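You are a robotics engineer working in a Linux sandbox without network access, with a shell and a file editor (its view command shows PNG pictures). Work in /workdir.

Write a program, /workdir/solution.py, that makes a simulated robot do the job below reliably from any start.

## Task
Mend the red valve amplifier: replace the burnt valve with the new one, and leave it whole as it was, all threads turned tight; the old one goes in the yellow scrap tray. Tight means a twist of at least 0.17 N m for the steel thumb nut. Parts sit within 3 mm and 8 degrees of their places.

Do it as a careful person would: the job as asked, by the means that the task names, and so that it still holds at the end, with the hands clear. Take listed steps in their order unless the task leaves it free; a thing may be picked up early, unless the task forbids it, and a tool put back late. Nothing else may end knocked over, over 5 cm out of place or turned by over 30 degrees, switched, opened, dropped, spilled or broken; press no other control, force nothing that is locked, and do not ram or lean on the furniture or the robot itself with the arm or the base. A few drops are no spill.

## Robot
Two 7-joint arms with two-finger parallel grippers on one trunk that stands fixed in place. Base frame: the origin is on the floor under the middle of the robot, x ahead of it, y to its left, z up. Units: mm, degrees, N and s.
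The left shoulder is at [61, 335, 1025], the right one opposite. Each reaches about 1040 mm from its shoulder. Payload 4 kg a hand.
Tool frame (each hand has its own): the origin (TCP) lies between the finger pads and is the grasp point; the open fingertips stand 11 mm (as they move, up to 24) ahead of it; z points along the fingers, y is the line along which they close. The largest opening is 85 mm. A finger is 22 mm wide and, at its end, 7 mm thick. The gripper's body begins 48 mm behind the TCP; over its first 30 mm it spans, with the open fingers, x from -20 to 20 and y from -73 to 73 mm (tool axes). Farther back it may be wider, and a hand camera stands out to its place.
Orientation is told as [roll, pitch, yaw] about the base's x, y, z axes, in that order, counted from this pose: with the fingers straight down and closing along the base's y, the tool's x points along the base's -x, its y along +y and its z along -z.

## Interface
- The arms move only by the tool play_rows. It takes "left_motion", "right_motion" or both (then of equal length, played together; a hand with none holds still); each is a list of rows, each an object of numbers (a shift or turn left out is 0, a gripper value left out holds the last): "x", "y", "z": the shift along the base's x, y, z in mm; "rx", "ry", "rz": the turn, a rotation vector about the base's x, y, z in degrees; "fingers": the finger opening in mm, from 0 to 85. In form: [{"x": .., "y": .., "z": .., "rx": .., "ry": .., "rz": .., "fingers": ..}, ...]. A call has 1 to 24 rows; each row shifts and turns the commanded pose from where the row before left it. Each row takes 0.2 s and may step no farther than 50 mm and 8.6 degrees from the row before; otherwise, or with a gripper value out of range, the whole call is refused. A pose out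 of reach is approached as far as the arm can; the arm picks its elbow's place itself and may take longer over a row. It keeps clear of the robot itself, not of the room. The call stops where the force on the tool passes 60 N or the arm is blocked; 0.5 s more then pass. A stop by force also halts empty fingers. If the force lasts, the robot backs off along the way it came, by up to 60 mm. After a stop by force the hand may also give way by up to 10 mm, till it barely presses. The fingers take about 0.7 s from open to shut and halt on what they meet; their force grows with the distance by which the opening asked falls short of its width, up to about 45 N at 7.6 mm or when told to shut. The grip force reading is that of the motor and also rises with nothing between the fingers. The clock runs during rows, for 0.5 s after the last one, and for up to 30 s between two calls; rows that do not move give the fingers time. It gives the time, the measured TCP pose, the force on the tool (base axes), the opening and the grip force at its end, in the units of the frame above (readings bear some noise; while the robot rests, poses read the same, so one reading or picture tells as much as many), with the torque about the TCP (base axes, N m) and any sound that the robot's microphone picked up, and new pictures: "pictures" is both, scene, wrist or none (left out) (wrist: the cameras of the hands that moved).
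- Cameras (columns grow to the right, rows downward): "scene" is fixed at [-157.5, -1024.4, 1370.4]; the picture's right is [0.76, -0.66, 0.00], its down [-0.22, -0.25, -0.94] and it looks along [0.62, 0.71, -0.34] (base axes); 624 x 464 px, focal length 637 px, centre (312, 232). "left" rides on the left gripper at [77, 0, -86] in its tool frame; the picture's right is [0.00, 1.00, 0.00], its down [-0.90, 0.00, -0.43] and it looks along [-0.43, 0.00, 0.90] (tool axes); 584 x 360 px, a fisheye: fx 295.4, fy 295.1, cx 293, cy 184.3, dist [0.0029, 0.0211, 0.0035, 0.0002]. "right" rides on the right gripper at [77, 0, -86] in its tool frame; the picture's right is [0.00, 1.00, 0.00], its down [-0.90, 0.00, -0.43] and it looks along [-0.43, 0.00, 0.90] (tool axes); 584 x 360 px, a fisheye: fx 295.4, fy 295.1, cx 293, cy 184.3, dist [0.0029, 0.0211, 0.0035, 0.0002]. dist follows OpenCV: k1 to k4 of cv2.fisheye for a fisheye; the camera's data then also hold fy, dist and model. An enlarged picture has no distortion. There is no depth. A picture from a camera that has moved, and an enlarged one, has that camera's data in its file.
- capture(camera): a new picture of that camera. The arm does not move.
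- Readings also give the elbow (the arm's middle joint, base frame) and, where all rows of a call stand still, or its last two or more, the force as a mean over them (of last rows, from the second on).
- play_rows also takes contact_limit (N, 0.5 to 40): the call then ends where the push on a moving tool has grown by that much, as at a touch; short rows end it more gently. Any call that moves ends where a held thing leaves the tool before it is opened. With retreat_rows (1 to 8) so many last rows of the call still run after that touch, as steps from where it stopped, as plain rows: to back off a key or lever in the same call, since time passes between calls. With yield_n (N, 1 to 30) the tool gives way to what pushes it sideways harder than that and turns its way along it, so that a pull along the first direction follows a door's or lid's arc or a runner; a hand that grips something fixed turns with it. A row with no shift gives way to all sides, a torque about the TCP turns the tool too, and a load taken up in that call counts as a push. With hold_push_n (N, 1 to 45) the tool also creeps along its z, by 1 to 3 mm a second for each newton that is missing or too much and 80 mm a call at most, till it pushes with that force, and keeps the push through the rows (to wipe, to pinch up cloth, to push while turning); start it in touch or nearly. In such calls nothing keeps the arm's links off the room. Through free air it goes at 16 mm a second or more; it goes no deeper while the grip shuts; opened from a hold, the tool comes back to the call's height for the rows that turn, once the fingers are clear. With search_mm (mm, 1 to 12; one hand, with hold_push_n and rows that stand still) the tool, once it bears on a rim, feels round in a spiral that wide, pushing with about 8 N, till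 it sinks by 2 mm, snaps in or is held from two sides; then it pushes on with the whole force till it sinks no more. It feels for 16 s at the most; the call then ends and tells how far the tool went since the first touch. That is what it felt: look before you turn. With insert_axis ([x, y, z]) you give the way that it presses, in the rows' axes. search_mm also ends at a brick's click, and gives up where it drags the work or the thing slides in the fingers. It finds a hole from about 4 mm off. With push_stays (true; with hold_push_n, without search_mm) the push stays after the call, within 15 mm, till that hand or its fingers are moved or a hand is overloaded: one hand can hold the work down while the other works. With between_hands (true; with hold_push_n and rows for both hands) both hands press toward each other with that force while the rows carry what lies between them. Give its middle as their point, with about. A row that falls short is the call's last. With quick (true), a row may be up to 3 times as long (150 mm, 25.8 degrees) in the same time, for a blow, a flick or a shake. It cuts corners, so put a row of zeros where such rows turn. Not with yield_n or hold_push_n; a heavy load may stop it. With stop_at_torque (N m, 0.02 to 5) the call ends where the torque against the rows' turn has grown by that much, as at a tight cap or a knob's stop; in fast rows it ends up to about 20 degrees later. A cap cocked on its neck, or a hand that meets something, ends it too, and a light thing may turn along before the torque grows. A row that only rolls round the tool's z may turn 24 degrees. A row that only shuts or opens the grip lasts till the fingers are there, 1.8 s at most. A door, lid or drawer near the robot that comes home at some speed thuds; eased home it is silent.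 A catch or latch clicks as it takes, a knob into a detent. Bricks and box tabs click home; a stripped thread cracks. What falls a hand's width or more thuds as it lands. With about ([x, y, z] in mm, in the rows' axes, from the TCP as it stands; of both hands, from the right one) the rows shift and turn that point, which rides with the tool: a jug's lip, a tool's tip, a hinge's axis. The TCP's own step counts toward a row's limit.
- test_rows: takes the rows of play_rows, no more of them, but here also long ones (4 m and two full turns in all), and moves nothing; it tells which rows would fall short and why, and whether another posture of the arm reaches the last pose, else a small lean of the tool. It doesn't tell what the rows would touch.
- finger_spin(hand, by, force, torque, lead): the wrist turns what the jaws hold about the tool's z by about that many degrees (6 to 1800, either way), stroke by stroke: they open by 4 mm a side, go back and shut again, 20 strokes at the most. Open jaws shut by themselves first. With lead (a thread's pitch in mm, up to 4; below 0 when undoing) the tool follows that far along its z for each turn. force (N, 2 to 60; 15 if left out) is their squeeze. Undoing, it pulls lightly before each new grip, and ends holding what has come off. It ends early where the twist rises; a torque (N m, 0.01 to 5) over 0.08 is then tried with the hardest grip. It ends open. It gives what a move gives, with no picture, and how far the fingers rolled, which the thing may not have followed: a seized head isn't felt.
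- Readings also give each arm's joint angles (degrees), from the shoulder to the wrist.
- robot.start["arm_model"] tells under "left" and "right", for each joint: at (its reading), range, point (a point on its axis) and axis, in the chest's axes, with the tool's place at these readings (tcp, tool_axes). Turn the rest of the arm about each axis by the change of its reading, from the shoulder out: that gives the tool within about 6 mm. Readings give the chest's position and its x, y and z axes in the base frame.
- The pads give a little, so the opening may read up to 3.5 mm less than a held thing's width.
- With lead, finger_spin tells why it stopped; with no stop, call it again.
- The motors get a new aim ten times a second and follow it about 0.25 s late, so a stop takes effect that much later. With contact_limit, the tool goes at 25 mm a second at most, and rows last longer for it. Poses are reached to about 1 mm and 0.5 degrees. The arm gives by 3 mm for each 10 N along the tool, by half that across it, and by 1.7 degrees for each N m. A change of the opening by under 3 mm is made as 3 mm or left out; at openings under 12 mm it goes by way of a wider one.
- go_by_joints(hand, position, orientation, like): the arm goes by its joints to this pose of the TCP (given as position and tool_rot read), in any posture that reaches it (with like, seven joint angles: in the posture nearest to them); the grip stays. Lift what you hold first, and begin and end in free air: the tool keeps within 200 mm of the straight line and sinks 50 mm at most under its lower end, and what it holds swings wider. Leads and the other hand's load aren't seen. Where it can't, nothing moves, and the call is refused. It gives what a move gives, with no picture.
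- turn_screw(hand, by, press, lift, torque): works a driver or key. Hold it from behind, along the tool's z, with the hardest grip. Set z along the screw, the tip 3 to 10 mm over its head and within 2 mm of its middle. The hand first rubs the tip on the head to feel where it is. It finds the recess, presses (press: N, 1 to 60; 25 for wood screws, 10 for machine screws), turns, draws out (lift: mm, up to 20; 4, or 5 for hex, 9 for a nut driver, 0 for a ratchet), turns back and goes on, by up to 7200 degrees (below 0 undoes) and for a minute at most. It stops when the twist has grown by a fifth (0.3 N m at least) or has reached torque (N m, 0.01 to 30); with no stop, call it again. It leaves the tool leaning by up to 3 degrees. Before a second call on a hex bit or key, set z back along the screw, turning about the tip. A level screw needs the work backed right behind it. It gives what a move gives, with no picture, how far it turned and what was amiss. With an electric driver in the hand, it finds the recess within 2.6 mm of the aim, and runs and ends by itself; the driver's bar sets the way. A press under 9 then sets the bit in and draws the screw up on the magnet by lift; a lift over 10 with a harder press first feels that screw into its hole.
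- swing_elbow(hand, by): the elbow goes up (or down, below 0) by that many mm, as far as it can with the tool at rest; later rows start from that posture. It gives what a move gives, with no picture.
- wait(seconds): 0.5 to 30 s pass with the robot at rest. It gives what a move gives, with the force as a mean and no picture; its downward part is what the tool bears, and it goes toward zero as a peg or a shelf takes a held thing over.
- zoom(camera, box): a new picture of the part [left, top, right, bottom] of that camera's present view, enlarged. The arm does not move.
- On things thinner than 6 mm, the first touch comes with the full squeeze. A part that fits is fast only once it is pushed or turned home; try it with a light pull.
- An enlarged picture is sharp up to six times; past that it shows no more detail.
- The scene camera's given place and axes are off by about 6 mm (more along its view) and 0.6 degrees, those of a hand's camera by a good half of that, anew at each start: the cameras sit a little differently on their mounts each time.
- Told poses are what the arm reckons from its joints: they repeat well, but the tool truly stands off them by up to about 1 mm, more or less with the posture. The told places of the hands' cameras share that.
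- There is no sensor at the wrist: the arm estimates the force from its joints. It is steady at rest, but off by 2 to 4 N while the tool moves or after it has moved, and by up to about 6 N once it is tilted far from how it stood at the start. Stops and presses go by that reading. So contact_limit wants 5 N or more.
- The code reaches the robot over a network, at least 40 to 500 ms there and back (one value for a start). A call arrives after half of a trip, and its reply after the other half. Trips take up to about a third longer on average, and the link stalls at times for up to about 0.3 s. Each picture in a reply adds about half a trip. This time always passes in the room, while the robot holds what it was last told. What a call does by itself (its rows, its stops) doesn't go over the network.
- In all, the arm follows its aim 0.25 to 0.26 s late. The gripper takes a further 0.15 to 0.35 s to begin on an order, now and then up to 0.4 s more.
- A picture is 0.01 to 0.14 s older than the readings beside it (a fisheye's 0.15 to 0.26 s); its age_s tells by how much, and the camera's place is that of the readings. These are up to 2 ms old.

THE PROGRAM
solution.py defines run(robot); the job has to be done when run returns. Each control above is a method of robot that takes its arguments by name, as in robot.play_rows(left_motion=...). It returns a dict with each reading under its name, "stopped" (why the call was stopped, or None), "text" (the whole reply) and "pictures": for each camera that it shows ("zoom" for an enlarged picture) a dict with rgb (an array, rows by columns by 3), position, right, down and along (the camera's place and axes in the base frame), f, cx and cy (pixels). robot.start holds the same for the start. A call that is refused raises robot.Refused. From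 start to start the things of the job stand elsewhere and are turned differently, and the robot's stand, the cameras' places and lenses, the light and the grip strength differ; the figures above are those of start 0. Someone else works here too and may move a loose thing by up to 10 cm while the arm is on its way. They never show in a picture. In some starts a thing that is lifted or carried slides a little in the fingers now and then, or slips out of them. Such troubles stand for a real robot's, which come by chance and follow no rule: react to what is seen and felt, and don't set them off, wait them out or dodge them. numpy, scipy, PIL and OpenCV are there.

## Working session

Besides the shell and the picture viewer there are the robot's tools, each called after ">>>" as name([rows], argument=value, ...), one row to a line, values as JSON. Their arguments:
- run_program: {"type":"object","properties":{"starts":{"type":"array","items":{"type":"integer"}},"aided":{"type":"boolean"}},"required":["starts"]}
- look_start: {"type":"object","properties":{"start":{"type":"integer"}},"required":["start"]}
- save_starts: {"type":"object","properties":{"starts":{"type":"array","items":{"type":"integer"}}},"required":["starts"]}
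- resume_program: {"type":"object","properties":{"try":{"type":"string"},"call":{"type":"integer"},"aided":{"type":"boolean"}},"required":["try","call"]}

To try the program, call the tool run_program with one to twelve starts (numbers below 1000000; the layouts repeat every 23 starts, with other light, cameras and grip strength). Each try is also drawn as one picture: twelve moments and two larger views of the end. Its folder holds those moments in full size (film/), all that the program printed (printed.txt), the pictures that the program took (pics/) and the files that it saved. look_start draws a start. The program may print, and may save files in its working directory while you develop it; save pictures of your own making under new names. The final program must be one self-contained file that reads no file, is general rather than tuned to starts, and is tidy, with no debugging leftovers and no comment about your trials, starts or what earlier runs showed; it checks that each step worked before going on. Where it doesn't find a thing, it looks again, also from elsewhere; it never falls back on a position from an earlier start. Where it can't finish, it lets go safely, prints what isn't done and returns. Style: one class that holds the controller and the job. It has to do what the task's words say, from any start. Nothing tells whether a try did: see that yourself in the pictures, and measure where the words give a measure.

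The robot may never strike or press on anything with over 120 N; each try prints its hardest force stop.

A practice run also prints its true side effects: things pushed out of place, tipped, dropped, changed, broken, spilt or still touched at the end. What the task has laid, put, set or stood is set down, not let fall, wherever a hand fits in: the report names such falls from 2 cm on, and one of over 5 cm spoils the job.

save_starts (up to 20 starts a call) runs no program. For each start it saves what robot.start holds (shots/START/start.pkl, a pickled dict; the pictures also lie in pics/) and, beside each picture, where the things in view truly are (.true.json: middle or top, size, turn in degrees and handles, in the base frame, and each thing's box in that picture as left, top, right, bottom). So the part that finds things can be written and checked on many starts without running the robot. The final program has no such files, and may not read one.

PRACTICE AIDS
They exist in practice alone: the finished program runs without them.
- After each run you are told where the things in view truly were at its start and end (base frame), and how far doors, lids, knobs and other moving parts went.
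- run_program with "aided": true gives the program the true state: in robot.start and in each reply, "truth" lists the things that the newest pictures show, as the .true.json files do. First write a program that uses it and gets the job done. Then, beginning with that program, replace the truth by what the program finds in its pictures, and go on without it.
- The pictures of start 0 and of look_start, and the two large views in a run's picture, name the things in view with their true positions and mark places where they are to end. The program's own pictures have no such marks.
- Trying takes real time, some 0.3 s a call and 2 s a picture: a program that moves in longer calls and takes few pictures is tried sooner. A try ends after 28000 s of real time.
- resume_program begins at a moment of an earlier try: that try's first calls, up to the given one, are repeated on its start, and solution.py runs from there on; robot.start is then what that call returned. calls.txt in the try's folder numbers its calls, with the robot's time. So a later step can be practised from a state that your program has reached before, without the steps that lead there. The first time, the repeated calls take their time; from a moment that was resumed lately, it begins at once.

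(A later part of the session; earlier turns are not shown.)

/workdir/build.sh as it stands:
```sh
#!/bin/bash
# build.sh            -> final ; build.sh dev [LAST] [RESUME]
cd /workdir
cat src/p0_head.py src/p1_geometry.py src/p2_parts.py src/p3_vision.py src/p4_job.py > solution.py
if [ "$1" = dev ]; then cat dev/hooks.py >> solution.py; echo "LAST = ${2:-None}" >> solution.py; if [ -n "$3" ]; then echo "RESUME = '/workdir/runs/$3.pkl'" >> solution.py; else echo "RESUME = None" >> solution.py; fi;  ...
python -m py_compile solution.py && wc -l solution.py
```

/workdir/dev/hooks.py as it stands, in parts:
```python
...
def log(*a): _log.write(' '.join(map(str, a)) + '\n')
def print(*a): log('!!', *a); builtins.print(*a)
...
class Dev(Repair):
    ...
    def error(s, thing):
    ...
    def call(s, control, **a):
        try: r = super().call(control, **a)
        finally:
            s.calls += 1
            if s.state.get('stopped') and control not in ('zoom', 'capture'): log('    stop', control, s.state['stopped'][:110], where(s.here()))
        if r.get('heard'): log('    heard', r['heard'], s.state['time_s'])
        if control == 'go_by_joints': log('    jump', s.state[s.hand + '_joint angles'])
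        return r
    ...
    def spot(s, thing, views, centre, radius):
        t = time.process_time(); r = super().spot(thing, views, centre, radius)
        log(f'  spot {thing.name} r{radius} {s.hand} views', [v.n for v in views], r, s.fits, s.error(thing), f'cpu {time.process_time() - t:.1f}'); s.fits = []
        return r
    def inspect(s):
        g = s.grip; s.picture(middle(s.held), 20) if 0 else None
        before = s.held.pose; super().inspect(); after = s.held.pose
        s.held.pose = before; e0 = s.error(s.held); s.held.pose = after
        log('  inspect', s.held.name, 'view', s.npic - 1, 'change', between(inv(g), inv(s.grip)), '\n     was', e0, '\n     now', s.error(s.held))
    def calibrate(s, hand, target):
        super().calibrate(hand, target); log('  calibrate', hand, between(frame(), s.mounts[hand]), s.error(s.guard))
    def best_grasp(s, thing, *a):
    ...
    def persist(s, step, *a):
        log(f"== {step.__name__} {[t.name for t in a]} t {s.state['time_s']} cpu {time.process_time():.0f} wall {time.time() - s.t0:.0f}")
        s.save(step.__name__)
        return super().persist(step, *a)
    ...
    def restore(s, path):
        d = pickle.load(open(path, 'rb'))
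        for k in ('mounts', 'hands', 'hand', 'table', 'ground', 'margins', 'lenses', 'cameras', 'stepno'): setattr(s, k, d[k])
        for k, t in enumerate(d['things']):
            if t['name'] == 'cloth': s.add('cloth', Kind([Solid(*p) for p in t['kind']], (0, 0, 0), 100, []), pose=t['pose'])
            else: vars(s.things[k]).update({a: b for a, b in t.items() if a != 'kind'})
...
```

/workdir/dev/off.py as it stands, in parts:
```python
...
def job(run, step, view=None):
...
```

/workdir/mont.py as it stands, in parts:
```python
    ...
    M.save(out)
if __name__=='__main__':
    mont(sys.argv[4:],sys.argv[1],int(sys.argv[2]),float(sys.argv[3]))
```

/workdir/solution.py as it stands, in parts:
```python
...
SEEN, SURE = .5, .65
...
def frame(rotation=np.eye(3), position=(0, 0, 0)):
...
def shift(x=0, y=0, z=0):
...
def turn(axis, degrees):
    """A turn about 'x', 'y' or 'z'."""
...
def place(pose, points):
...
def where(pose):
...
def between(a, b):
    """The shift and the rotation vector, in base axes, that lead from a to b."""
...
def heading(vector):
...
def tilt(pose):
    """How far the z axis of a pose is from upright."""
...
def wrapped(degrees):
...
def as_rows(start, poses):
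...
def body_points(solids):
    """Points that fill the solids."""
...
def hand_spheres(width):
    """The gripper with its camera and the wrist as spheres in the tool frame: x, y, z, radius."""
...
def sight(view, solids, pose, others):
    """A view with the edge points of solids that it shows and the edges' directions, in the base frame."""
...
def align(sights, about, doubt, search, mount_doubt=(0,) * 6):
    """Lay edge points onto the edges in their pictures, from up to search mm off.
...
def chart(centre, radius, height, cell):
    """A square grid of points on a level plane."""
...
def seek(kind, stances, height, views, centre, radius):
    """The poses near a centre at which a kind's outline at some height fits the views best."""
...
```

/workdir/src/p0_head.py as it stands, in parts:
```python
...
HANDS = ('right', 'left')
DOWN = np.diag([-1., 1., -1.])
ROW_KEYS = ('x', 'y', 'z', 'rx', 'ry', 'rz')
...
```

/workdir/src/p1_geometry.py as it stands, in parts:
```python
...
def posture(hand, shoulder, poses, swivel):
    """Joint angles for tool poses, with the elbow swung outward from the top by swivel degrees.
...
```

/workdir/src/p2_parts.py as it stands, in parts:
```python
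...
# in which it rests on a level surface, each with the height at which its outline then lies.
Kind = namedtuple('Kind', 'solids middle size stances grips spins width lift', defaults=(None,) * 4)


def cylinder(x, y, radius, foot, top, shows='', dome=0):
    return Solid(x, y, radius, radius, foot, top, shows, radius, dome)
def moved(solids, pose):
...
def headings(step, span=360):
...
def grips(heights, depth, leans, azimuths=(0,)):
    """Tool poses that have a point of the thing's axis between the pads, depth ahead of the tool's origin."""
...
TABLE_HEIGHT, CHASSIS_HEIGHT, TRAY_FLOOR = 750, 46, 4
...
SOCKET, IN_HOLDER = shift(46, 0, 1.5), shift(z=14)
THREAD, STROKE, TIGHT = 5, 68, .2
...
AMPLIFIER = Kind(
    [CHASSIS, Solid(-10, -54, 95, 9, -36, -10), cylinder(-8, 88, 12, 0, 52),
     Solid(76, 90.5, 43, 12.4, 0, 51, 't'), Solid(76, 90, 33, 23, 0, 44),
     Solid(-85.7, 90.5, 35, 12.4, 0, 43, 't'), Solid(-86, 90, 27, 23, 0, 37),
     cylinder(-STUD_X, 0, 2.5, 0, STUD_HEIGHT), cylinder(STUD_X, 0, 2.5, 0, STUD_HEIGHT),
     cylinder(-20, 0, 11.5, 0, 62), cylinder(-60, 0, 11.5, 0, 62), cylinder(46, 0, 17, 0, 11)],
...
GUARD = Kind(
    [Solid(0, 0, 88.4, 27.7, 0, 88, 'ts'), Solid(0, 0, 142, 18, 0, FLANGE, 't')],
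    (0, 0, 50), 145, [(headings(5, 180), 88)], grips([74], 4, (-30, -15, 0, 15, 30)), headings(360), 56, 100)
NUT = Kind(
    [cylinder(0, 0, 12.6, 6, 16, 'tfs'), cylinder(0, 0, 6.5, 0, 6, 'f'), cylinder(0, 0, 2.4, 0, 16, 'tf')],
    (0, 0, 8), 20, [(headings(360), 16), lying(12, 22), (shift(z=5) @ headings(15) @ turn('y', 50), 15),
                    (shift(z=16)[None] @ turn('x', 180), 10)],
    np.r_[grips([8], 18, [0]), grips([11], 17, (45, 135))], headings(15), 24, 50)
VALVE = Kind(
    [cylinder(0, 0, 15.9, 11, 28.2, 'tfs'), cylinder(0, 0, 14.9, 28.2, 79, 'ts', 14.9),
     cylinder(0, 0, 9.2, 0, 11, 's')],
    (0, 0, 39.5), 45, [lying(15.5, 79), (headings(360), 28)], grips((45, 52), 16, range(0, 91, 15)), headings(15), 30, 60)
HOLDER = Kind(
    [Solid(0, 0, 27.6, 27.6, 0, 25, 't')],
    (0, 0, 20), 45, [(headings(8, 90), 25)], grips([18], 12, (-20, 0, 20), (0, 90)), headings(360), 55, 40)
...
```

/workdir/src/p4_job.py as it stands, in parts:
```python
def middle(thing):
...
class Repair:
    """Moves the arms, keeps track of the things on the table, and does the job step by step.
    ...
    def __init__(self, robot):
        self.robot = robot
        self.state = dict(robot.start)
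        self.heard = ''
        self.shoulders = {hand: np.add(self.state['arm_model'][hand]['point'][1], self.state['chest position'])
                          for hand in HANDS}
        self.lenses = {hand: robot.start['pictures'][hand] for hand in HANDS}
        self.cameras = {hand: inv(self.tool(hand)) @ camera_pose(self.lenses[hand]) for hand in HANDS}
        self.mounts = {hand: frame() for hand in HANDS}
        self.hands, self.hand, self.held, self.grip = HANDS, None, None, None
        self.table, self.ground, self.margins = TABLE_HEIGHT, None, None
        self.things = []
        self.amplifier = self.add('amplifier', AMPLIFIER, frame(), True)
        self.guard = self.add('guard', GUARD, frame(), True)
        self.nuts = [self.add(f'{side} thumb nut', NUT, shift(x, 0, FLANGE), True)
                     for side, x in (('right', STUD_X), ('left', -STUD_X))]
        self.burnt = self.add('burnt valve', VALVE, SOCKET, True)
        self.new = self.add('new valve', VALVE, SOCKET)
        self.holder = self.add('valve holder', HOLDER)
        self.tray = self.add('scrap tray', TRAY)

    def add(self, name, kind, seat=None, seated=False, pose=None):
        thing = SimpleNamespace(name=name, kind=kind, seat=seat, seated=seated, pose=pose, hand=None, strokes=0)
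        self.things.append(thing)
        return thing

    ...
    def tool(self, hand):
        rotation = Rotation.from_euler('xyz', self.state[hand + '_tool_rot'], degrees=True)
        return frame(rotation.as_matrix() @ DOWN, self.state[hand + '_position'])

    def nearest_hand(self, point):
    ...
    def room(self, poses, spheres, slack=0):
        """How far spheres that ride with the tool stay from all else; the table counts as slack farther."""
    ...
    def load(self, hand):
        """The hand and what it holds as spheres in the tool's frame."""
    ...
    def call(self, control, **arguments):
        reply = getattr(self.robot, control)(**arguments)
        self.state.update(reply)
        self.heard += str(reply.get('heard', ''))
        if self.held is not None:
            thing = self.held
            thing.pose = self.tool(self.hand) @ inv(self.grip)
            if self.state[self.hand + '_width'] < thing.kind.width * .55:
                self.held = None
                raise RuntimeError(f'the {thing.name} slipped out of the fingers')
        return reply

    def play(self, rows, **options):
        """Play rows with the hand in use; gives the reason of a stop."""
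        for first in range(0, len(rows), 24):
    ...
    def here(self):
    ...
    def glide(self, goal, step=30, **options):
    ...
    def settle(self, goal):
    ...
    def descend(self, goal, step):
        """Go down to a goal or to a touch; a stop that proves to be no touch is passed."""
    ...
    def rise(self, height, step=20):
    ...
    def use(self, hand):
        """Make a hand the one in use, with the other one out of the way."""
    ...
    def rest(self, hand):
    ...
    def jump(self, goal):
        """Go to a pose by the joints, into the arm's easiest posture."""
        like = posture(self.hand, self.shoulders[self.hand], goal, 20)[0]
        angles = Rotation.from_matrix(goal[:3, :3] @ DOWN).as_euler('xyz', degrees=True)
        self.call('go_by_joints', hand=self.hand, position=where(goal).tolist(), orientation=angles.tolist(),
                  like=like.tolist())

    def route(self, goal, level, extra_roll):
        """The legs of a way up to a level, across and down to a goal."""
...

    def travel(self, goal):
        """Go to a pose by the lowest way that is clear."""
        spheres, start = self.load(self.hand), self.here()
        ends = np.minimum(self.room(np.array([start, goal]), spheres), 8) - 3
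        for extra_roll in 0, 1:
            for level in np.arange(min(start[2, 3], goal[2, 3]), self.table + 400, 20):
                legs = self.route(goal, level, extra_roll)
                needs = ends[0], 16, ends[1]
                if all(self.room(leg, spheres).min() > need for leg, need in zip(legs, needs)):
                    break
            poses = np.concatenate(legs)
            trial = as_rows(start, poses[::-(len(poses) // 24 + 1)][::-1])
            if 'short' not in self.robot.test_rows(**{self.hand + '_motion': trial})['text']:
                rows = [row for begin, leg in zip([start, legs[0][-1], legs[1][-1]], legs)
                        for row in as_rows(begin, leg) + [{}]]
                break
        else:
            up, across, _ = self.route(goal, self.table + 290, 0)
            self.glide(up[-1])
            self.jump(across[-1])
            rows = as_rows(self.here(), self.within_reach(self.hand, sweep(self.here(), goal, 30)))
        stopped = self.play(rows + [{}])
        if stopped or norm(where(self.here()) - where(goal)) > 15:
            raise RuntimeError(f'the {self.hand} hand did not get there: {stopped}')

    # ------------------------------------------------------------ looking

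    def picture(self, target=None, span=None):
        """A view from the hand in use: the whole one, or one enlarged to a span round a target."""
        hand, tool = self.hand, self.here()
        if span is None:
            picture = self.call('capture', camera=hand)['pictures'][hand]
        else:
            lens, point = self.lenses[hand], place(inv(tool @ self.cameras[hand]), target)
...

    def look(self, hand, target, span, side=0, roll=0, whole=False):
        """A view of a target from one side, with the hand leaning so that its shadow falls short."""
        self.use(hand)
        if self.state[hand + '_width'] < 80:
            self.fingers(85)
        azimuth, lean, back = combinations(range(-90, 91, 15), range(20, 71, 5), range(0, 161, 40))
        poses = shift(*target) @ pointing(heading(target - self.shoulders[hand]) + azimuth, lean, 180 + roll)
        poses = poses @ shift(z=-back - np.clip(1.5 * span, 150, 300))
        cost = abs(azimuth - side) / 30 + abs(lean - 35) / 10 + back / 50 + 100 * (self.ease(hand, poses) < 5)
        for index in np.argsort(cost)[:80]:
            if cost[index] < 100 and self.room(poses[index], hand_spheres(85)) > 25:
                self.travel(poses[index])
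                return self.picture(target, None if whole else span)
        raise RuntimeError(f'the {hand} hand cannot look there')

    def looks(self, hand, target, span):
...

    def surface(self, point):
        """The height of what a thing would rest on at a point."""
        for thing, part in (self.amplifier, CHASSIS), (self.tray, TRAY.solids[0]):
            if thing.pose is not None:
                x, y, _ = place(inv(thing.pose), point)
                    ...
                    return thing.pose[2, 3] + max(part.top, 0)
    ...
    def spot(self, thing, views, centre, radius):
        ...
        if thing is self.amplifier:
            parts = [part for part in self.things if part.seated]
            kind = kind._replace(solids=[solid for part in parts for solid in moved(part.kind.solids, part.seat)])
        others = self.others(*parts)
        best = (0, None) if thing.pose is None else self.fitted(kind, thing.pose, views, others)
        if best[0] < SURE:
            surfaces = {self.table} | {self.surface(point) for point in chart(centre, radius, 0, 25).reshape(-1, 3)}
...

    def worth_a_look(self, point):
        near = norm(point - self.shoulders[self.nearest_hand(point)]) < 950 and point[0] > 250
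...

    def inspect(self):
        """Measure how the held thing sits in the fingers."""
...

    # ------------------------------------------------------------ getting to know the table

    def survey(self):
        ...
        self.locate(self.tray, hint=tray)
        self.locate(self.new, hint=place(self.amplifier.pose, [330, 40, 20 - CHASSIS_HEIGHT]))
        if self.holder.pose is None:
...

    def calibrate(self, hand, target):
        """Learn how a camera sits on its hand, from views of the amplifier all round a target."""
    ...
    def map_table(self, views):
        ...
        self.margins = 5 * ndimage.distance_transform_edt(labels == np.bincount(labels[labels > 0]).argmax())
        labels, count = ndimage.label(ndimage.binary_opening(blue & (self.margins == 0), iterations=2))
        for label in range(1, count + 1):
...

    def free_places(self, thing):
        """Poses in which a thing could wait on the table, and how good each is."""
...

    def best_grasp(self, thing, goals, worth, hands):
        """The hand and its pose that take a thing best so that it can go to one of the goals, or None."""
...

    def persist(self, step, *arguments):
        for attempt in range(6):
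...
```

View /tmp/m.png

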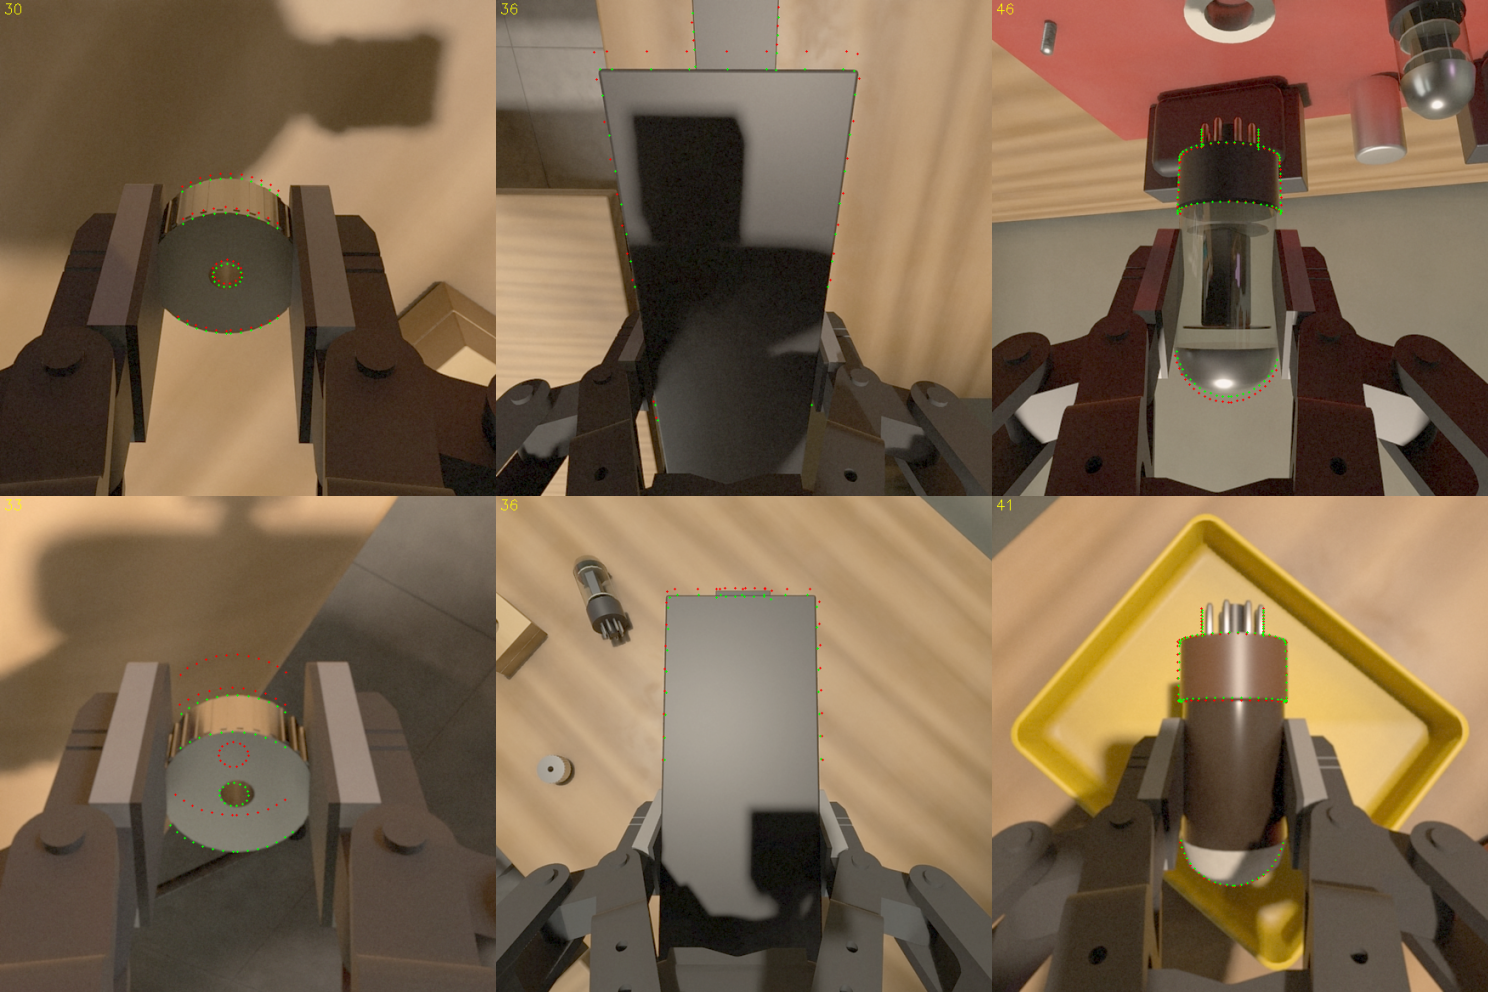

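```bash
cd /workdir && python - <<'E'
p=open('src/p4_job.py').read()
def sub(a,b,new):
    global p
    i=p.index(a); j=p.index(b,i) if b else len(p)
    p=p[:i]+new+p[j:]
def rep(a,b):
    global p
    assert p.count(a)==1,(p.count(a),a)
    p=p.replace(a,b)

rep("self.table, self.ground, self.margins = TABLE_HEIGHT, None, None","self.table, self.ground, self.margins, self.outline = TABLE_HEIGHT, None, None, None")
rep("""        thing = SimpleNamespace(name=name, kind=kind, seat=seat, seated=seated, pose=pose, hand=None, strokes=0)
""","""        thing = SimpleNamespace(name=name, kind=kind, seat=seat, seated=seated, pose=pose,
                                hand=None, origin=None, doubted=np.inf, strokes=0)
""")
rep("""                self.held = None
                raise RuntimeError(f'the {thing.name} slipped""","""                self.held = None
                if norm((middle(thing) - place(thing.origin, thing.kind.middle))[:2]) < 20:
                    thing.pose = thing.origin
                else:
                    thing.pose = shift(z=self.surface(middle(thing)) + 15 - middle(thing)[2]) @ thing.pose
                raise RuntimeError(f'the {thing.name} slipped""")
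sub("    def travel(self, goal):","    # ------------------------------------------------------------ looking",'''    def way(self, goal):
        """Rows that lead to a pose by the lowest way that is clear, or None where the arm cannot follow them."""
        spheres, start = self.load(self.hand), self.here()
        ends = np.minimum(self.room(np.array([start, goal]), spheres), 8) - 3
        for extra_roll in 0, 1:
            for level in np.arange(min(start[2, 3], goal[2, 3]), self.table + 400, 20):
                legs = self.route(goal, level, extra_roll)
                needs = ends[0], 16, ends[1]
                if all(self.room(leg, spheres).min() > need for leg, need in zip(legs, needs)):
                    break
            poses = np.concatenate(legs)
            trial = as_rows(start, poses[::-(len(poses) // 24 + 1)][::-1])
            if 'short' not in self.robot.test_rows(**{self.hand + '_motion': trial})['text']:
                return [row for begin, leg in zip([start, legs[0][-1], legs[1][-1]], legs)
                        for row in as_rows(begin, leg) + [{}]] + [{}]

    def contorted(self):
        """Whether the shoulder or the wrist has bent over backward."""
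        angles = self.state[self.hand + '_joint angles']
        return min(angles[1], angles[5]) < 0

    def travel(self, goal):
        """Go to a pose along a clear way, or else high over everything by the joints."""
        rows = self.way(goal)
        stopped = rows and self.play(rows)
        if not stopped and (not rows or self.contorted()):
            up, across, _ = self.route(goal, self.table + 290, 0)
            self.glide(up[-1])
            self.jump(across[-1])
            stopped = self.glide(goal)
        if stopped or norm(where(self.here()) - where(goal)) > 15:
            raise RuntimeError(f'the {self.hand} hand did not get there: {stopped}')

''')
sub("    def look(self, hand","        azimuth, lean, back",'''    def look(self, hand, target, span, side=0, roll=0, whole=False):
        """A view of a target from one side, with the hand leaning so that its shadow falls short."""
        hand = self.hand if self.held else hand
        self.use(hand)
        if not self.held and self.state[hand + '_width'] < 80:
            self.fingers(85)
''')
rep("self.room(poses[index], hand_spheres(85)) > 25","self.room(poses[index], self.load(hand)) > 25")
sub("    def surface(self, point):","    def worth_a_look",'''    def base(self, point):
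        """The thing on which another one would rest at a point; None on the bare table."""
        for thing in self.amplifier, self.tray:
            if thing.pose is not None:
                x, y, _ = place(inv(thing.pose), point)
                floor = thing.kind.solids[0]
                if abs(x - floor.x) < floor.a and abs(y - floor.y) < floor.b:
                    return thing

    def surface(self, point):
        base = self.base(point)
        return base.pose[2, 3] + max(base.kind.solids[0].top, 0) if base else self.table

    def assembly(self, thing):
        """The things that go with a thing, and the kind that they make together."""
        if thing is not self.amplifier:
            return [thing], thing.kind
        parts = [part for part in self.things if part.seated]
        return parts, AMPLIFIER._replace(solids=[solid for part in parts for solid in moved(part.kind.solids, part.seat)])

    def fitted(self, kind, pose, views, others, doubt=(8, 8, .5, 0, 0, 8), about=None):
        """How well the views bear out a pose, and that pose laid onto them."""
        for search in max(kind.size / 16, 5 if about is None else 12), 1:
            sights = [sight(view, kind.solids, pose, others) for view in views]
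            if min(len(points) for _, points, _ in sights) < 25:
                return 0, pose
            centre = shift(*np.concatenate([points for _, points, _ in sights]).mean(0))
            motion, _, support = align(sights, centre if about is None else about, doubt, search)
            pose = motion @ pose
            if support.mean() < .3:
                break
        return support.mean(), pose

    def spot(self, thing, views, centre, radius):
        """Find a thing near a centre in views; tells whether it is there."""
        parts, kind = self.assembly(thing)
        others = self.others(*parts)
        fits = [(0, None) if thing.pose is None else self.fitted(kind, thing.pose, views, others)]
        if thing.origin is not None and self.base(middle(thing)) is self.amplifier:
            fits += [self.fitted(kind, shift(z=z) @ thing.pose, views, others, (8, 8, 2, 3, 3, 8)) for z in (-7, 7, 14)]
        if max(support for support, _ in fits) < SURE:
            surfaces = {self.table} | {self.surface(point) for point in chart(centre, radius, 0, 25).reshape(-1, 3)}
            for surface in surfaces if kind.grips is not None else [self.table]:
                for stances, height in kind.stances:
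                    poses = seek(kind, shift(z=surface) @ stances, surface + height, views, centre, radius)
                    poses = [pose for pose in poses if self.plausible(kind, pose, surface, others)]
                    fits += [self.fitted(kind, pose, views, others) for pose in poses[:5]]
        support, pose = max(fits, key=lambda fit: fit[0])
        if support < SEEN:
            return False
        for part in parts:
            part.pose = pose @ part.seat if thing is self.amplifier else pose
        return True

    def plausible(self, kind, pose, surface, others):
        """Whether a thing could rest at a pose: on the table, on that surface, and within nothing else."""
        centre = place(pose, kind.middle)
        if self.outline is not None and cv2.pointPolygonTest(self.outline, centre[:2].tolist(), False) < 0:
            return False
        if kind.grips is not None and abs(self.surface(centre) - surface) > 2:
            return False
        return self.gap(place(pose, body_points(kind.solids)), others).min() > -6

    def scan(self, thing, hand, centre, radius, focus=None):
        """Look for a thing from two sides; the new valve is sought together with its holder."""
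        hand = hand or self.nearest_hand(centre)
        if focus is not None:
            return self.spot(thing, self.looks(hand, place(thing.pose, focus), 110), middle(thing), radius)
        if thing is not self.new:
            return self.spot(thing, self.looks(hand, centre, radius + thing.kind.size), centre, radius)
        views = self.looks(hand, centre, max(radius + VALVE.size, 100))
        last, self.new.pose = self.new.pose, None
        self.spot(self.holder, views, centre, max(radius, 90))
        support, pose = self.fitted(VALVE, self.holder.pose @ IN_HOLDER, views, self.others())
        self.new.pose = pose if support > SEEN else last
        return self.spot(self.new, views, centre, radius)

    def locate(self, thing, hand=None, focus=None, hint=None):
        """Find a thing afresh: where it was, then round about, and at last all over the table."""
        last = thing.pose
        if last is not None:
            hint = middle(thing)
            if self.scan(thing, hand, hint, 25, focus):
                return
        areas = chart(hint, 600, self.table + 20, 200).reshape(-1, 3)
        areas = [area for area in sorted(areas, key=lambda area: norm(area - hint)) if self.worth_a_look(area)]
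        for area in [hint] + areas:
            if self.scan(thing, None, area, 130) and self.scan(thing, hand, middle(thing), 25, focus):
                return
            thing.pose = last
        raise RuntimeError(f'the {thing.name} is nowhere to be seen')

''')
sub("    def inspect(self):","    # ------------------------------------------------------------ getting to know",'''    def check(self, thing, target):
        """Make sure, from where the hand is, that a thing has not been moved; one doubt at a place is enough."""
        parts, kind = self.assembly(thing)
        view = self.picture(target, min(kind.size + 20, 130))
        support, pose = self.fitted(kind, thing.pose, [view], self.others(*parts))
        drift = norm(place(pose, kind.middle) - middle(thing))
        if (support < .35 or drift > 6) and norm(thing.doubted - middle(thing)) > 5:
            thing.doubted = middle(thing)
            raise RuntimeError(f'the {thing.name} seems to have been moved')

    def inspect(self):
        """Measure how the held thing sits in the fingers."""
        thing, tool = self.held, self.here()
        view = self.picture(middle(thing), thing.kind.size + 20)
        support, pose = self.fitted(thing.kind, thing.pose, [view], [], (3, .2, 2, .3, 3, .3), tool @ shift(z=14))
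        if support > SEEN:
            thing.pose, self.grip = pose, inv(pose) @ tool

''')
sub("        self.locate(self.new, hint=place","    def calibrate",'''        self.locate(self.holder, hint=place(self.amplifier.pose, [310, 40, 20 - CHASSIS_HEIGHT]))
        self.locate(self.new, hint=middle(self.holder))

''')
rep("""        parts = [part for part in self.things if part.seated]
        solids = [solid for part in parts for solid in moved(part.kind.solids, part.seat)]
        views = [self.look(hand, target, 115, side, roll) for side, roll in ((-45, -80), (0, 0), (45, 80))]
        sights = [sight(view, solids, self.amplifier.pose, []) for view in views]
""","""        parts, kind = self.assembly(self.amplifier)
        views = [self.look(hand, target, 115, side, roll) for side, roll in ((-45, -80), (0, 0), (45, 80))]
        sights = [sight(view, kind.solids, self.amplifier.pose, []) for view in views]
""")
rep("""        labels, count = ndimage.label(ndimage.binary_opening(blue""","""        self.outline = cv2.convexHull(self.ground[self.margins > 0][:, :2].astype(np.float32))
        labels, count = ndimage.label(ndimage.binary_opening(blue""")
sub("    def free_places(self, thing):",None,'''    def parking(self, thing, hands):
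        """The aim of putting a thing on a free place of the table within reach of one of the hands."""
        kind = thing.kind
        if kind is GUARD:
            stances = headings(15)
        elif kind is NUT and tilt(thing.pose) < 135:
            stances = headings(30)
        else:
            stances = kind.stances[kind is NUT][0][::3]
        spots = self.ground[::7, ::7][self.margins[::7, ::7] > 30]
        spots = spots[np.min([norm(spots - self.shoulders[hand], axis=1) for hand in hands], 0) < 765]
        goals = (frame(position=spots)[:, None] @ stances).reshape(-1, 4, 4)
        outline = body_points([part._replace(top=part.foot) for part in kind.solids])
        margin = self.margin(place(goals, outline)).min(1)
        goals, margin = goals[margin > 25], margin[margin > 25]
        gap = self.gap(place(goals, outline), self.others(thing)).min(1)
        worth = np.minimum(gap, 100) / 40 + np.minimum(margin, 80) / 40 - norm(where(goals) - middle(thing), axis=1) / 250
        if kind is GUARD:
            worth -= abs(wrapped(heading(goals[:, :3, 0]) - heading(thing.pose[:3, 0]))) / 90
        return Aim(goals[gap > 25], self.hands, kind.grips, worth[gap > 25])

    # ------------------------------------------------------------ taking and putting

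    def best_grasp(self, thing, aim):
        """The hand, the spin of a thing and the grip that take it best for an aim, or None."""
        kind, best, choice = thing.kind, -np.inf, None
        for hand in aim.hands:
            take = self.merit(hand, thing.pose @ kind.spins[:, None] @ aim.grips, kind)
            usable = np.flatnonzero(take.max(0) > -np.inf)
            pose, thing.pose = thing.pose, None
            put = self.merit(hand, aim.goals[:, None] @ aim.grips[usable], kind) + np.reshape(aim.worth, (-1, 1))
            thing.pose = pose
            for index, total in zip(usable, take.max(0)[usable] + put.max(0, initial=-np.inf)):
                if total > best:
                    best, choice = total, (hand, kind.spins[take[:, index].argmax()], aim.grips[index])
        return choice

    def take(self, thing, aim):
        choice = self.best_grasp(thing, aim)
        if choice is None:
            raise RuntimeError(f'there is no way to take the {thing.name}')
        hand, spin, grip = choice
        self.grasp(thing, hand, thing.pose @ spin @ grip)
        self.lift(thing, thing.pose @ spin)

    def grasp(self, thing, hand, pose):
        """Come down over a thing and shut the fingers on it."""
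        self.use(hand)
        self.travel(shift(z=thing.kind.lift) @ pose)
        self.check(self.amplifier if thing.seated else thing, middle(thing))
        self.fingers(thing.kind.width + 12)
        self.descend(shift(z=35) @ pose, 8)
        self.settle(shift(z=35) @ pose)
        if self.descend(pose, 4) > 3:
            raise RuntimeError(f'the fingers met something on their way down to the {thing.name}')
        self.fingers(0)
        if abs(self.state[hand + '_width'] - thing.kind.width) > 4:
            raise RuntimeError(f'the fingers missed the {thing.name}')

    def lift(self, thing, pose):
        """Lift the gripped thing from its pose."""
        tool = self.here()
        offset = place(inv(tool) @ pose, thing.kind.middle)[1]
        self.held, self.grip = thing, inv(pose) @ tool @ shift(y=offset)
        thing.origin, thing.seated, thing.hand = pose, False, self.hand
        self.glide(shift(z=24) @ tool, 4)
        self.glide(shift(z=thing.kind.lift) @ tool, 15)

    def lower(self, aim, near=12):
        """Bring the held thing down onto the best goal of an aim; gives that goal."""
        thing, poses = self.held, aim.goals @ self.grip
        merit = self.merit(self.hand, poses, thing.kind) + aim.worth
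        merit -= [norm(between(self.here(), pose)[3:]) / 360 for pose in poses]
        if merit.max(initial=-np.inf) == -np.inf:
            raise RuntimeError(f'there is no way to put the {thing.name} down')
        goal = aim.goals[merit.argmax()]
        self.travel(shift(z=thing.kind.lift) @ goal @ self.grip)
        thing.origin = goal
        base = self.base(place(goal, thing.kind.middle))
        if base:
            self.check(base, where(goal))
        self.inspect()
        self.settle(shift(z=thing.kind.lift) @ goal @ self.grip)
        if self.descend(shift(z=near) @ goal @ self.grip, 8) < 3:
            self.settle(shift(z=near) @ goal @ self.grip)
            self.descend(shift(z=-8) @ goal @ self.grip, 2.5)
        return goal

    def too_high(self, goal):
        return middle(self.held)[2] - place(goal, self.held.kind.middle)[2]

    def feel_in(self, width):
        """Feel round with the held thing, which bears on a rim, till it sinks in."""
        self.play([{}] * 4, hold_push_n=8, search_mm=width, insert_axis=[0, 0, -1])

    def release(self):
        kind, self.held = self.held.kind, None
        self.fingers(kind.width + 12)
        self.rise(kind.lift)

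    def set_down(self, aim):
        goal = self.lower(aim)
        if self.too_high(goal) > 6:
            self.margins[norm(self.ground - where(goal), axis=2) < self.held.kind.size] = 0
            raise RuntimeError(f'something is in the way of the {self.held.name}')
        self.release()

    def fetch(self, thing, aim):
        """Have a thing in hand for an aim, making it easier to take first where that is needed."""
        if self.held is thing:
            return
        for _ in range(3):
            self.locate(thing, thing.hand)
            if self.best_grasp(thing, aim):
                break
            shunt = self.holder_aside(aim) if thing is self.new and not self.holder.hand else None
            shunted, shunt = (self.holder, shunt) if shunt else (thing, self.parking(thing, aim.hands))
            self.take(shunted, shunt)
            self.set_down(shunt)
        self.take(thing, aim)

    def holder_aside(self, aim):
        """The aim of moving the holder a little, so that the new valve can be taken for its aim; or None."""
        home, options = self.holder.pose, []
        for aside in where(headings(30) @ shift(x=30)):
            self.holder.pose = shift(*aside) @ home
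            gap = self.gap(place(self.holder.pose, body_points(HOLDER.solids)), self.others(self.holder)).min()
            if gap > 4 and self.best_grasp(self.new, aim):
                options.append((self.holder.pose, gap / 10))
        self.holder.pose = home
        if options:
            goals, worth = map(np.array, zip(*options))
            return Aim(goals, self.hands, HOLDER.grips, worth)

    def park(self, thing):
        """Put a thing on a free place of the table."""
        if self.held is not thing:
            if thing.seated:
                self.locate(self.amplifier, focus=where(thing.seat))
            else:
                self.locate(thing, thing.hand)
                if self.base(middle(thing)) is None and tilt(thing.pose) < 10:
                    return
            self.take(thing, self.parking(thing, self.hands))
        self.set_down(self.parking(thing, [self.hand]))

    # ------------------------------------------------------------ the thumb nuts

    def nut_grasp(self, nut):
        """Look at a nut's stud; gives the hand and its pose, in the middle of a stroke, that turn the nut best."""
        def best(hands):
            poses = self.amplifier.pose @ nut.seat @ shift(z=THREAD) @ NUT.grips[:2]
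            strokes = poses[:, None] @ turn('z', np.array([-STROKE, 0, STROKE]) / 2)
            ease = {(hand, index): self.ease(hand, strokes[index]).min() for hand in hands for index in range(2)}
            hand, index = max(ease, key=ease.get)
            return hand, poses[index]

        hand, _ = best([self.hand] if self.held else self.hands)
        self.locate(self.amplifier, hand, where(nut.seat))
        return best([hand])

    def strokes(self, nut, sense, count):
        """Turn the gripped nut by so many strokes; sense 1 tightens. With none, turn it to a stroke's end."""
        onward = [{'rz': -sense * STROKE / 3, 'z': -sense * .25}] * 3
        back = [{key: -value for key, value in row.items()} for row in onward]
        stroke = [{'fingers': NUT.width + 8.}] + back + [{'fingers': 0.}] + onward
        stopped = self.play(stroke * count or [{'rz': -sense * STROKE / 4}] * 2)
        nut.strokes -= sense * count
        if stopped or abs(self.state[self.hand + '_width'] - NUT.width) > 4:
            raise RuntimeError(f'the {nut.name} cannot be turned: {stopped}')

    def comes_off(self, nut):
        """Whether the gripped nut follows a light pull; it is then lifted."""
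        height = self.here()[2, 3]
        self.play([{'z': 4.}, {}, {}])
        if self.here()[2, 3] - height > 2.5:
            self.lift(nut, self.here() @ inv(NUT.grips[0]))
            return True
        self.play([{'z': -4.}])

    def remove_nut(self, nut):
        if nut.seated:
            self.grasp(nut, *self.nut_grasp(nut))
            self.strokes(nut, -1, 0)
            for _ in range(30):
                self.strokes(nut, -1, 3)
                if self.comes_off(nut):
                    break
            else:
                raise RuntimeError(f'the {nut.name} does not come off')
        self.park(nut)

    def fit_nut(self, nut):
        hand, pose = self.nut_grasp(nut)
        if nut.seated:
            self.grasp(nut, hand, pose)
        else:
            self.start_nut(nut, Aim((pose @ inv(NUT.grips[0]))[None], [hand], NUT.grips[:1]))
        self.strokes(nut, 1, 0)
        self.strokes(nut, 1, 6)
        if self.comes_off(nut):
            nut.strokes += 6
            raise RuntimeError(f'the thread of the {nut.name} did not catch')
        self.tighten(nut)
        self.rise(NUT.lift)

    def start_nut(self, nut, aim):
        """Set a nut on its stud and keep it gripped."""
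        self.fetch(nut, aim)
        goal = self.lower(aim, near=14)
        if self.too_high(goal) > 3:
            self.feel_in(5)
        if self.too_high(goal) > 3.5 or norm(where(nut.pose) - where(goal)) > 7:
            raise RuntimeError(f'the {nut.name} missed its stud')
        self.held, nut.seated, nut.pose = None, True, self.amplifier.pose @ nut.seat

    def tighten(self, nut):
        """Run a nut down till it has borne a firm twist twice; the twist is what is gone once the fingers open."""
        firm = 0
        for _ in range(50):
            self.strokes(nut, 1, 3 if nut.strokes > 6 and not firm else 1)
            twist = self.state[self.hand + '_ft_torque'][2]
            self.fingers(NUT.width + 8)
            firm = firm + 1 if twist - self.state[self.hand + '_ft_torque'][2] > TIGHT else 0
            if firm == 2:
                return
        raise RuntimeError(f'the {nut.name} does not get tight')

    # ------------------------------------------------------------ the valves and the guard

    def scrapped(self):
        """Whether the burnt valve is seen to lie in the tray."""
        self.locate(self.tray)
        if self.burnt.seated or self.held:
            return False
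        self.locate(self.burnt)
        return self.base(middle(self.burnt)) is self.tray and middle(self.burnt)[2] < self.table + 26

    def scrap_valve(self):
        if self.scrapped():
            return
        aim = Aim(self.tray.pose @ shift(z=TRAY_FLOOR) @ VALVE.stances[0][0], self.hands, VALVE.grips)
        if self.burnt.seated:
            self.locate(self.amplifier, self.nearest_hand(middle(self.tray)), where(SOCKET))
            self.take(self.burnt, aim)
        self.fetch(self.burnt, aim)
        self.set_down(aim)
        if not self.scrapped():
            raise RuntimeError('the burnt valve is not in the tray')

    def fit_valve(self):
        self.locate(self.amplifier, self.nearest_hand(middle(self.new)), where(SOCKET))
        aim = Aim(self.amplifier.pose @ SOCKET @ VALVE.spins, self.hands, VALVE.grips)
        self.fetch(self.new, aim)
        self.heard = ''
        goal = self.lower(aim, near=20)
        if self.too_high(goal) > 8:
            self.feel_in(5)
        if self.too_high(goal) < 8 and 'snap' not in self.heard:
            self.play([{'z': -1.}] * 20, contact_limit=26)
        if 'snap' not in self.heard.rpartition('pop')[2]:
            raise RuntimeError('the new valve did not go home')
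        self.release()
        if 'snap' not in self.heard.rpartition('pop')[2]:
            raise RuntimeError('the new valve came out again')
        self.new.seated, self.new.pose = True, self.amplifier.pose @ SOCKET

    def fit_guard(self):
        self.locate(self.amplifier, self.guard.hand)
        aim = Aim(self.amplifier.pose[None], self.hands, GUARD.grips)
        self.fetch(self.guard, aim)
        goal = self.lower(aim, near=24)
        if 5 < self.too_high(goal) < 18:
            self.feel_in(4)
        if self.too_high(goal) > 5:
            raise RuntimeError('the guard missed its studs')
        self.release()
        self.locate(self.guard, self.hand)
        if norm(middle(self.guard) - place(goal, GUARD.middle)) > 6:
            raise RuntimeError('the guard does not sit on its studs')
        self.guard.seated = True

    # ------------------------------------------------------------ the job

    def recover(self, start_over):
        """Get clear after a mishap; a thing in hand is kept unless the step is to start over."""
        if self.hand is None:
            return
        if self.held is None:
            self.fingers(min(self.state[self.hand + '_width'] + 12, 85))
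        self.rise(self.held.kind.lift if self.held else 50)
        if self.held and (start_over or self.held is self.holder):
            self.park(self.held)

    def persist(self, step, *arguments):
        for attempt in range(9):
            try:
                if attempt:
                    self.recover(attempt % 3 == 0)
                step(*arguments)
                return True
            except (RuntimeError, self.robot.Refused) as mishap:
                print(f'{mishap}')
        return False

    def steps(self):
        return [('look over the table', self.survey),
                *((f'take off the {nut.name}', self.remove_nut, nut) for nut in self.nuts),
                ('take off the guard', self.park, self.guard),
                ('lay the burnt valve in the tray', self.scrap_valve),
                ('fit the new valve', self.fit_valve),
                ('put the guard back', self.fit_guard),
                *((f'screw the {nut.name} tight', self.fit_nut, nut) for nut in self.nuts)]

    def finish(self):
        if self.held:
            self.park(self.held)
        if self.hand:
            self.travel(self.rest(self.hand))

    def run(self):
        steps = self.steps()
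        while steps and self.persist(*steps[0][1:]):
            steps.pop(0)
        self.persist(self.finish)
        print('Not done: ' + '; '.join(step[0] for step in steps) if steps else 'The amplifier is mended.')


def run(robot):
    Repair(robot).run()
''')
open('src/p4_job.py','w').write(p)
q=open('src/p2_parts.py').read()
q=q.replace("""defaults=(None,) * 4)
""","""defaults=(None,) * 4)
# An aim names the poses to which a thing may go, the hands and grips that may take it there, and each goal's worth.
Aim = namedtuple('Aim', 'goals hands grips worth', defaults=(0,))
""")
open('src/p2_parts.py','w').write(q)

h=open('dev/hooks.py').read()
i=h.index("    def best_grasp(s"); j=h.index("    def persist(s")
h=h[:i]+'''    def best_grasp(s, thing, aim):
        t = time.process_time(); r = super().best_grasp(thing, aim)
        if r: g = r[2]; log('  grasp', thing.name, r[0], 'lean', round(180 - tilt(g)), 'camera', 'top' if g[2, 0] > 0 else 'below', 'h', round(place(g, [0, 0, 16])[2]), 'tool lean', round(180 - tilt(thing.pose @ r[1] @ g)), f'cpu {time.process_time() - t:.1f}')
        else: log('  no grasp', thing.name)
        return r
    def check(s, thing, target):
        try: super().check(thing, target)
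        finally: log('  check', thing.name, 'view', s.npic - 1, s.fits, s.error(thing)); s.fits = []
    def lower(s, *a, **k):
        r = super().lower(*a, **k); log('  lowered', s.held.name, round(s.too_high(r), 1), where(r), 'joints', np.round(s.state[s.hand + '_joint angles']), 't', s.state['time_s']); return r
    def feel_in(s, w):
        a = s.here(); t = s.state['time_s']; super().feel_in(w); log('  felt', between(a, s.here()), 'F', s.state[s.hand + '_contact_force'], 'dt', round(s.state['time_s'] - t))
    def lift(s, thing, pose):
        log('  lift', thing.name, s.hand, 'strokes', thing.strokes, 'width', s.state[s.hand + '_width'], 'force', s.state[s.hand + '_grasp_force'], 'joints', np.round(s.state[s.hand + '_joint angles']), 't', s.state['time_s']); super().lift(thing, pose)
    def release(s):
        log('  release', s.held.name, middle(s.held), 'F', s.state[s.hand + '_contact_force']); super().release()
    def tighten(s, nut):
        s.tw = []
        try: super().tighten(nut)
        finally: log('  tighten', ' '.join(s.tw), 'z', round(s.here()[2, 3], 1)); s.tw = None
        s.picture(middle(nut), 40); log('  tight', s.error(nut))
    tw = None
    def fingers(s, o):
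        T = s.state[s.hand + '_ft_torque'][2]; w = s.state[s.hand + '_width']; super().fingers(o)
        if s.tw is not None: s.tw.append(f"{min(n.strokes for n in s.nuts if n.seated and norm(middle(n) - where(s.here())) < 60)}:{T - s.state[s.hand + '_ft_torque'][2]:.2f}")
'''+h[j:]
h=h.replace("""        g = s.grip; s.picture(middle(s.held), 20) if 0 else None
""","""        g = s.grip
""").replace("""'view', s.npic - 1, 'change', between(inv(g), inv(s.grip)), '\\n     was', e0, '\\n     now', s.error(s.held))""","""'view', s.npic - 1, s.fits, 'change', between(inv(g), inv(s.grip)), '\\n     was', e0, '\\n     now', s.error(s.held)); s.fits = []""")
h=h.replace("'ground', 'margins', 'lenses'","'ground', 'margins', 'outline', 'lenses'").replace("setattr(s, k, d[k])","setattr(s, k, d.get(k))")
h=h.replace("if s.state.get('stopped') and control not in ('zoom', 'capture'): log('    stop', control, s.state['stopped'][:110], where(s.here()))","if s.state.get('stopped') and control not in ('zoom', 'capture'): log('    stop', s.state['stopped'].split(';')[0].replace('the force on the tool changed by as much as was asked', 'touch')[8:120], where(s.here()), s.state[s.hand + '_contact_force'], s.state['time_s'])")
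h=h.replace("""        log(f"== {step.__name__}""","""        s.fits = []
        log(f"== {step.__name__}""")
h=h.replace("log('    jump', s.state[s.hand + '_joint angles'])","log('    jump', np.round(before), np.round(s.state[s.hand + '_joint angles']))").replace("        try: r = super().call(control, **a)","        before = s.state[(s.hand or 'left') + '_joint angles']\n        try: r = super().call(control, **a)")
open('dev/hooks.py','w').write(h)
E
./build.sh dev 7 018_start3/state5; python -m pyflakes solution.py 2>/dev/null | head; grep -n "" runs/018_start3/calls.txt | awk '$2>975 && $2<990' | head
```

```text
1330 solution.py
374:374 975.2 s play_rows
375:375 977.7 s play_rows
376:376 979.6 s play_rows
377:377 981.0 s play_rows
378:378 981.2 s test_rows
379:379 985.6 s play_rows
380:380 987.1 s play_rows
381:381 987.3 s test_rows
382:382 987.4 s test_rows
383:383 988.5 s play_rows
```

```bash
cd /workdir && cat > dev/dry.py <<'E'
"""kinematic dry run of the planning from a saved state: dry.py RUN [RUN..]"""
exec(open('/workdir/dev/off.py').read())
class Dry(Repair):
    verbose = True
    def setup(s):
        s.poses = {h: s.rest(h) for h in HANDS}; s.robot.test_rows = s.test_rows; s.pulls = 0; s.sync(); s.nrows = 0; s.minroom = {}
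    def sync(s):
        for h in HANDS:
            s.state[h + '_position'] = where(s.poses[h]); s.state[h + '_tool_rot'] = Rotation.from_matrix(s.poses[h][:3, :3] @ DOWN).as_euler('xyz', degrees=True)
            s.state[h + '_joint angles'] = [0, 20, 0, 0, 0, 20, 0]
    def step(s, p, r):
        v = [r.get(k, 0) for k in ROW_KEYS]
        return frame(Rotation.from_rotvec(v[3:], degrees=True).as_matrix() @ p[:3, :3], where(p) + v[:3])
    def test_rows(s, **k):
        p = s.poses[s.hand]; last = None
        for r in list(k.values())[0]:
            p = s.step(p, r); j = posture(s.hand, s.shoulders[s.hand], p, 25)[0]
            if last is not None and abs(j - last)[[4, 6]].max() > 200 or abs(j[5]) > 117: return {'text': 'short'}
            last = j
        return {'text': ''}
    def call(s, control, **a):
        h = s.hand; stopped = None
        if control == 'go_by_joints':
            s.poses[h] = frame(Rotation.from_euler('xyz', a['orientation'], degrees=True).as_matrix() @ DOWN, a['position']); s.say('jump')
        if control == 'play_rows':
            for r in a[h + '_motion']:
                assert norm([r.get(k, 0) for k in 'xyz']) <= 50 and (norm([r.get(k, 0) for k in ('rx', 'ry', 'rz')]) <= 8.6 or abs(r['rz']) <= 24 and not r.get('rx')), r
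                p = s.step(s.poses[h], r); s.nrows += 1
                if r == {'z': 4.}: s.pulls += 1
                if r == {'z': 4.} and not (s.stepname == 'remove_nut' and s.pulls % 11 == 0) or r == {'z': -4.}: continue
                if 'contact_limit' in a and s.held and (p @ inv(s.grip))[2, 3] < s.held.origin[2, 3] - 1:
                    stopped = 'touch'; s.heard += 'snap'; break
                s.poses[h] = p
                if 'fingers' in r:
                    s.state[h + '_width'] = r['fingers'] or s.target.kind.width
                    s.state[h + '_ft_torque'] = [0, 0, .4 if not r['fingers'] and s.target.strokes <= 0 else 0]
        s.sync()
        if s.held: s.held.pose = s.here() @ inv(s.grip)
        return {'stopped': stopped}
    def say(s, *a):
        if s.verbose: print('  ', *a)
    def picture(s, *a): return None
    def spot(s, *a): return True
    def fitted(s, kind, pose, *a): return (0 if kind is VALVE and not s.held and a[0] == [None, None] else 1), pose
    def grasp(s, thing, hand, pose):
        s.target = thing; s.say('take', thing.name, hand, where(pose), 'lean', round(180 - tilt(pose)), 'ease', s.ease(hand, pose).round()); super().grasp(thing, hand, pose)
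    def release(s):
        s.say('put', s.held.name, middle(s.held), 'lean', round(180 - tilt(s.here())), 'ease', s.ease(s.hand, s.here()).round()); super().release()
    def persist(s, step, *a):
        s.stepname = step.__name__; return super().persist(step, *a)
    def steps(s): return super().steps()[1:]
def dry(run, edit=None, verbose=True):
    j = job(run, 1); j.__class__ = Dry; j.verbose = verbose; j.setup()
    if edit: edit(j)
    t = time.time(); j.run(); print(run, 'rows', j.nrows, 'cpu', round(time.time() - t, 1)); return j
if __name__ == '__main__':
    for run in sys.argv[1:]: dry(run)
E
python dev/dry.py 018_start0 018_start3
```

```text
   take right thumb nut right [ 616.29 -148.29  829.46] lean 0 ease 97.0
   put right thumb nut [ 629.98 -468.37  756.96] lean 0 ease 39.0
   take left thumb nut left [623.7  103.6  829.46] lean 0 ease 98.0
   put left thumb nut [559.98 196.63 756.96] lean 0 ease 90.0
   take guard right [619.94 -24.34 872.93] lean 30 ease 78.0
   put guard [ 699.98 -643.37  798.96] lean 30 ease 47.0
   take burnt valve left [606.45 -74.9  856.96] lean 60 ease 41.0
   put burnt valve [929.32 194.31 769.69] lean 30 ease 23.0
   take new valve right [ 758.89 -423.62  776.5 ] lean 45 ease 56.0
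   put new valve [618.65 -68.32 835.46] lean 45 ease 41.0
   take guard right [ 698.57 -644.79  826.43] lean 30 ease 47.0
   put guard [620.   -22.34 844.85] lean 30 ease 78.0
   take right thumb nut right [ 629.98 -468.37  774.96] lean 0 ease 39.0
   take left thumb nut left [559.98 196.63 774.96] lean 0 ease 90.0
The amplifier is mended.
018_start0 rows 2522 cpu 1.5
   take right thumb nut right [565.21 -83.63 829.55] lean 0 ease 97.0
   put right thumb nut [ 571.64 -415.99  757.05] lean 0 ease 45.0
   take left thumb nut left [630.46 159.77 829.55] lean 0 ease 84.0
   put left thumb nut [501.64 249.01 757.05] lean 0 ease 67.0
   take guard right [597.32  36.14 873.01] lean 30 ease 77.0
   put guard [ 676.64 -555.99  799.05] lean 30 ease 73.0
   take burnt valve left [572.54  -9.94 850.05] lean 60 ease 32.0
   put burnt valve [871.38 199.96 770.39] lean 30 ease 38.0
   take new valve right [ 717.03 -319.94  781.07] lean 15 ease 29.0
   put new valve [585.92  -6.36 835.55] lean 75 ease 21.0
   take guard right [ 675.23 -557.4   826.51] lean 30 ease 73.0
   put guard [597.83  38.07 844.93] lean 30 ease 77.0
   take right thumb nut right [ 571.64 -415.99  775.05] lean 0 ease 45.0
   take left thumb nut left [501.64 249.01 775.05] lean 0 ease 67.0
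The amplifier is mended.
018_start3 rows 2549 cpu 1.6
```

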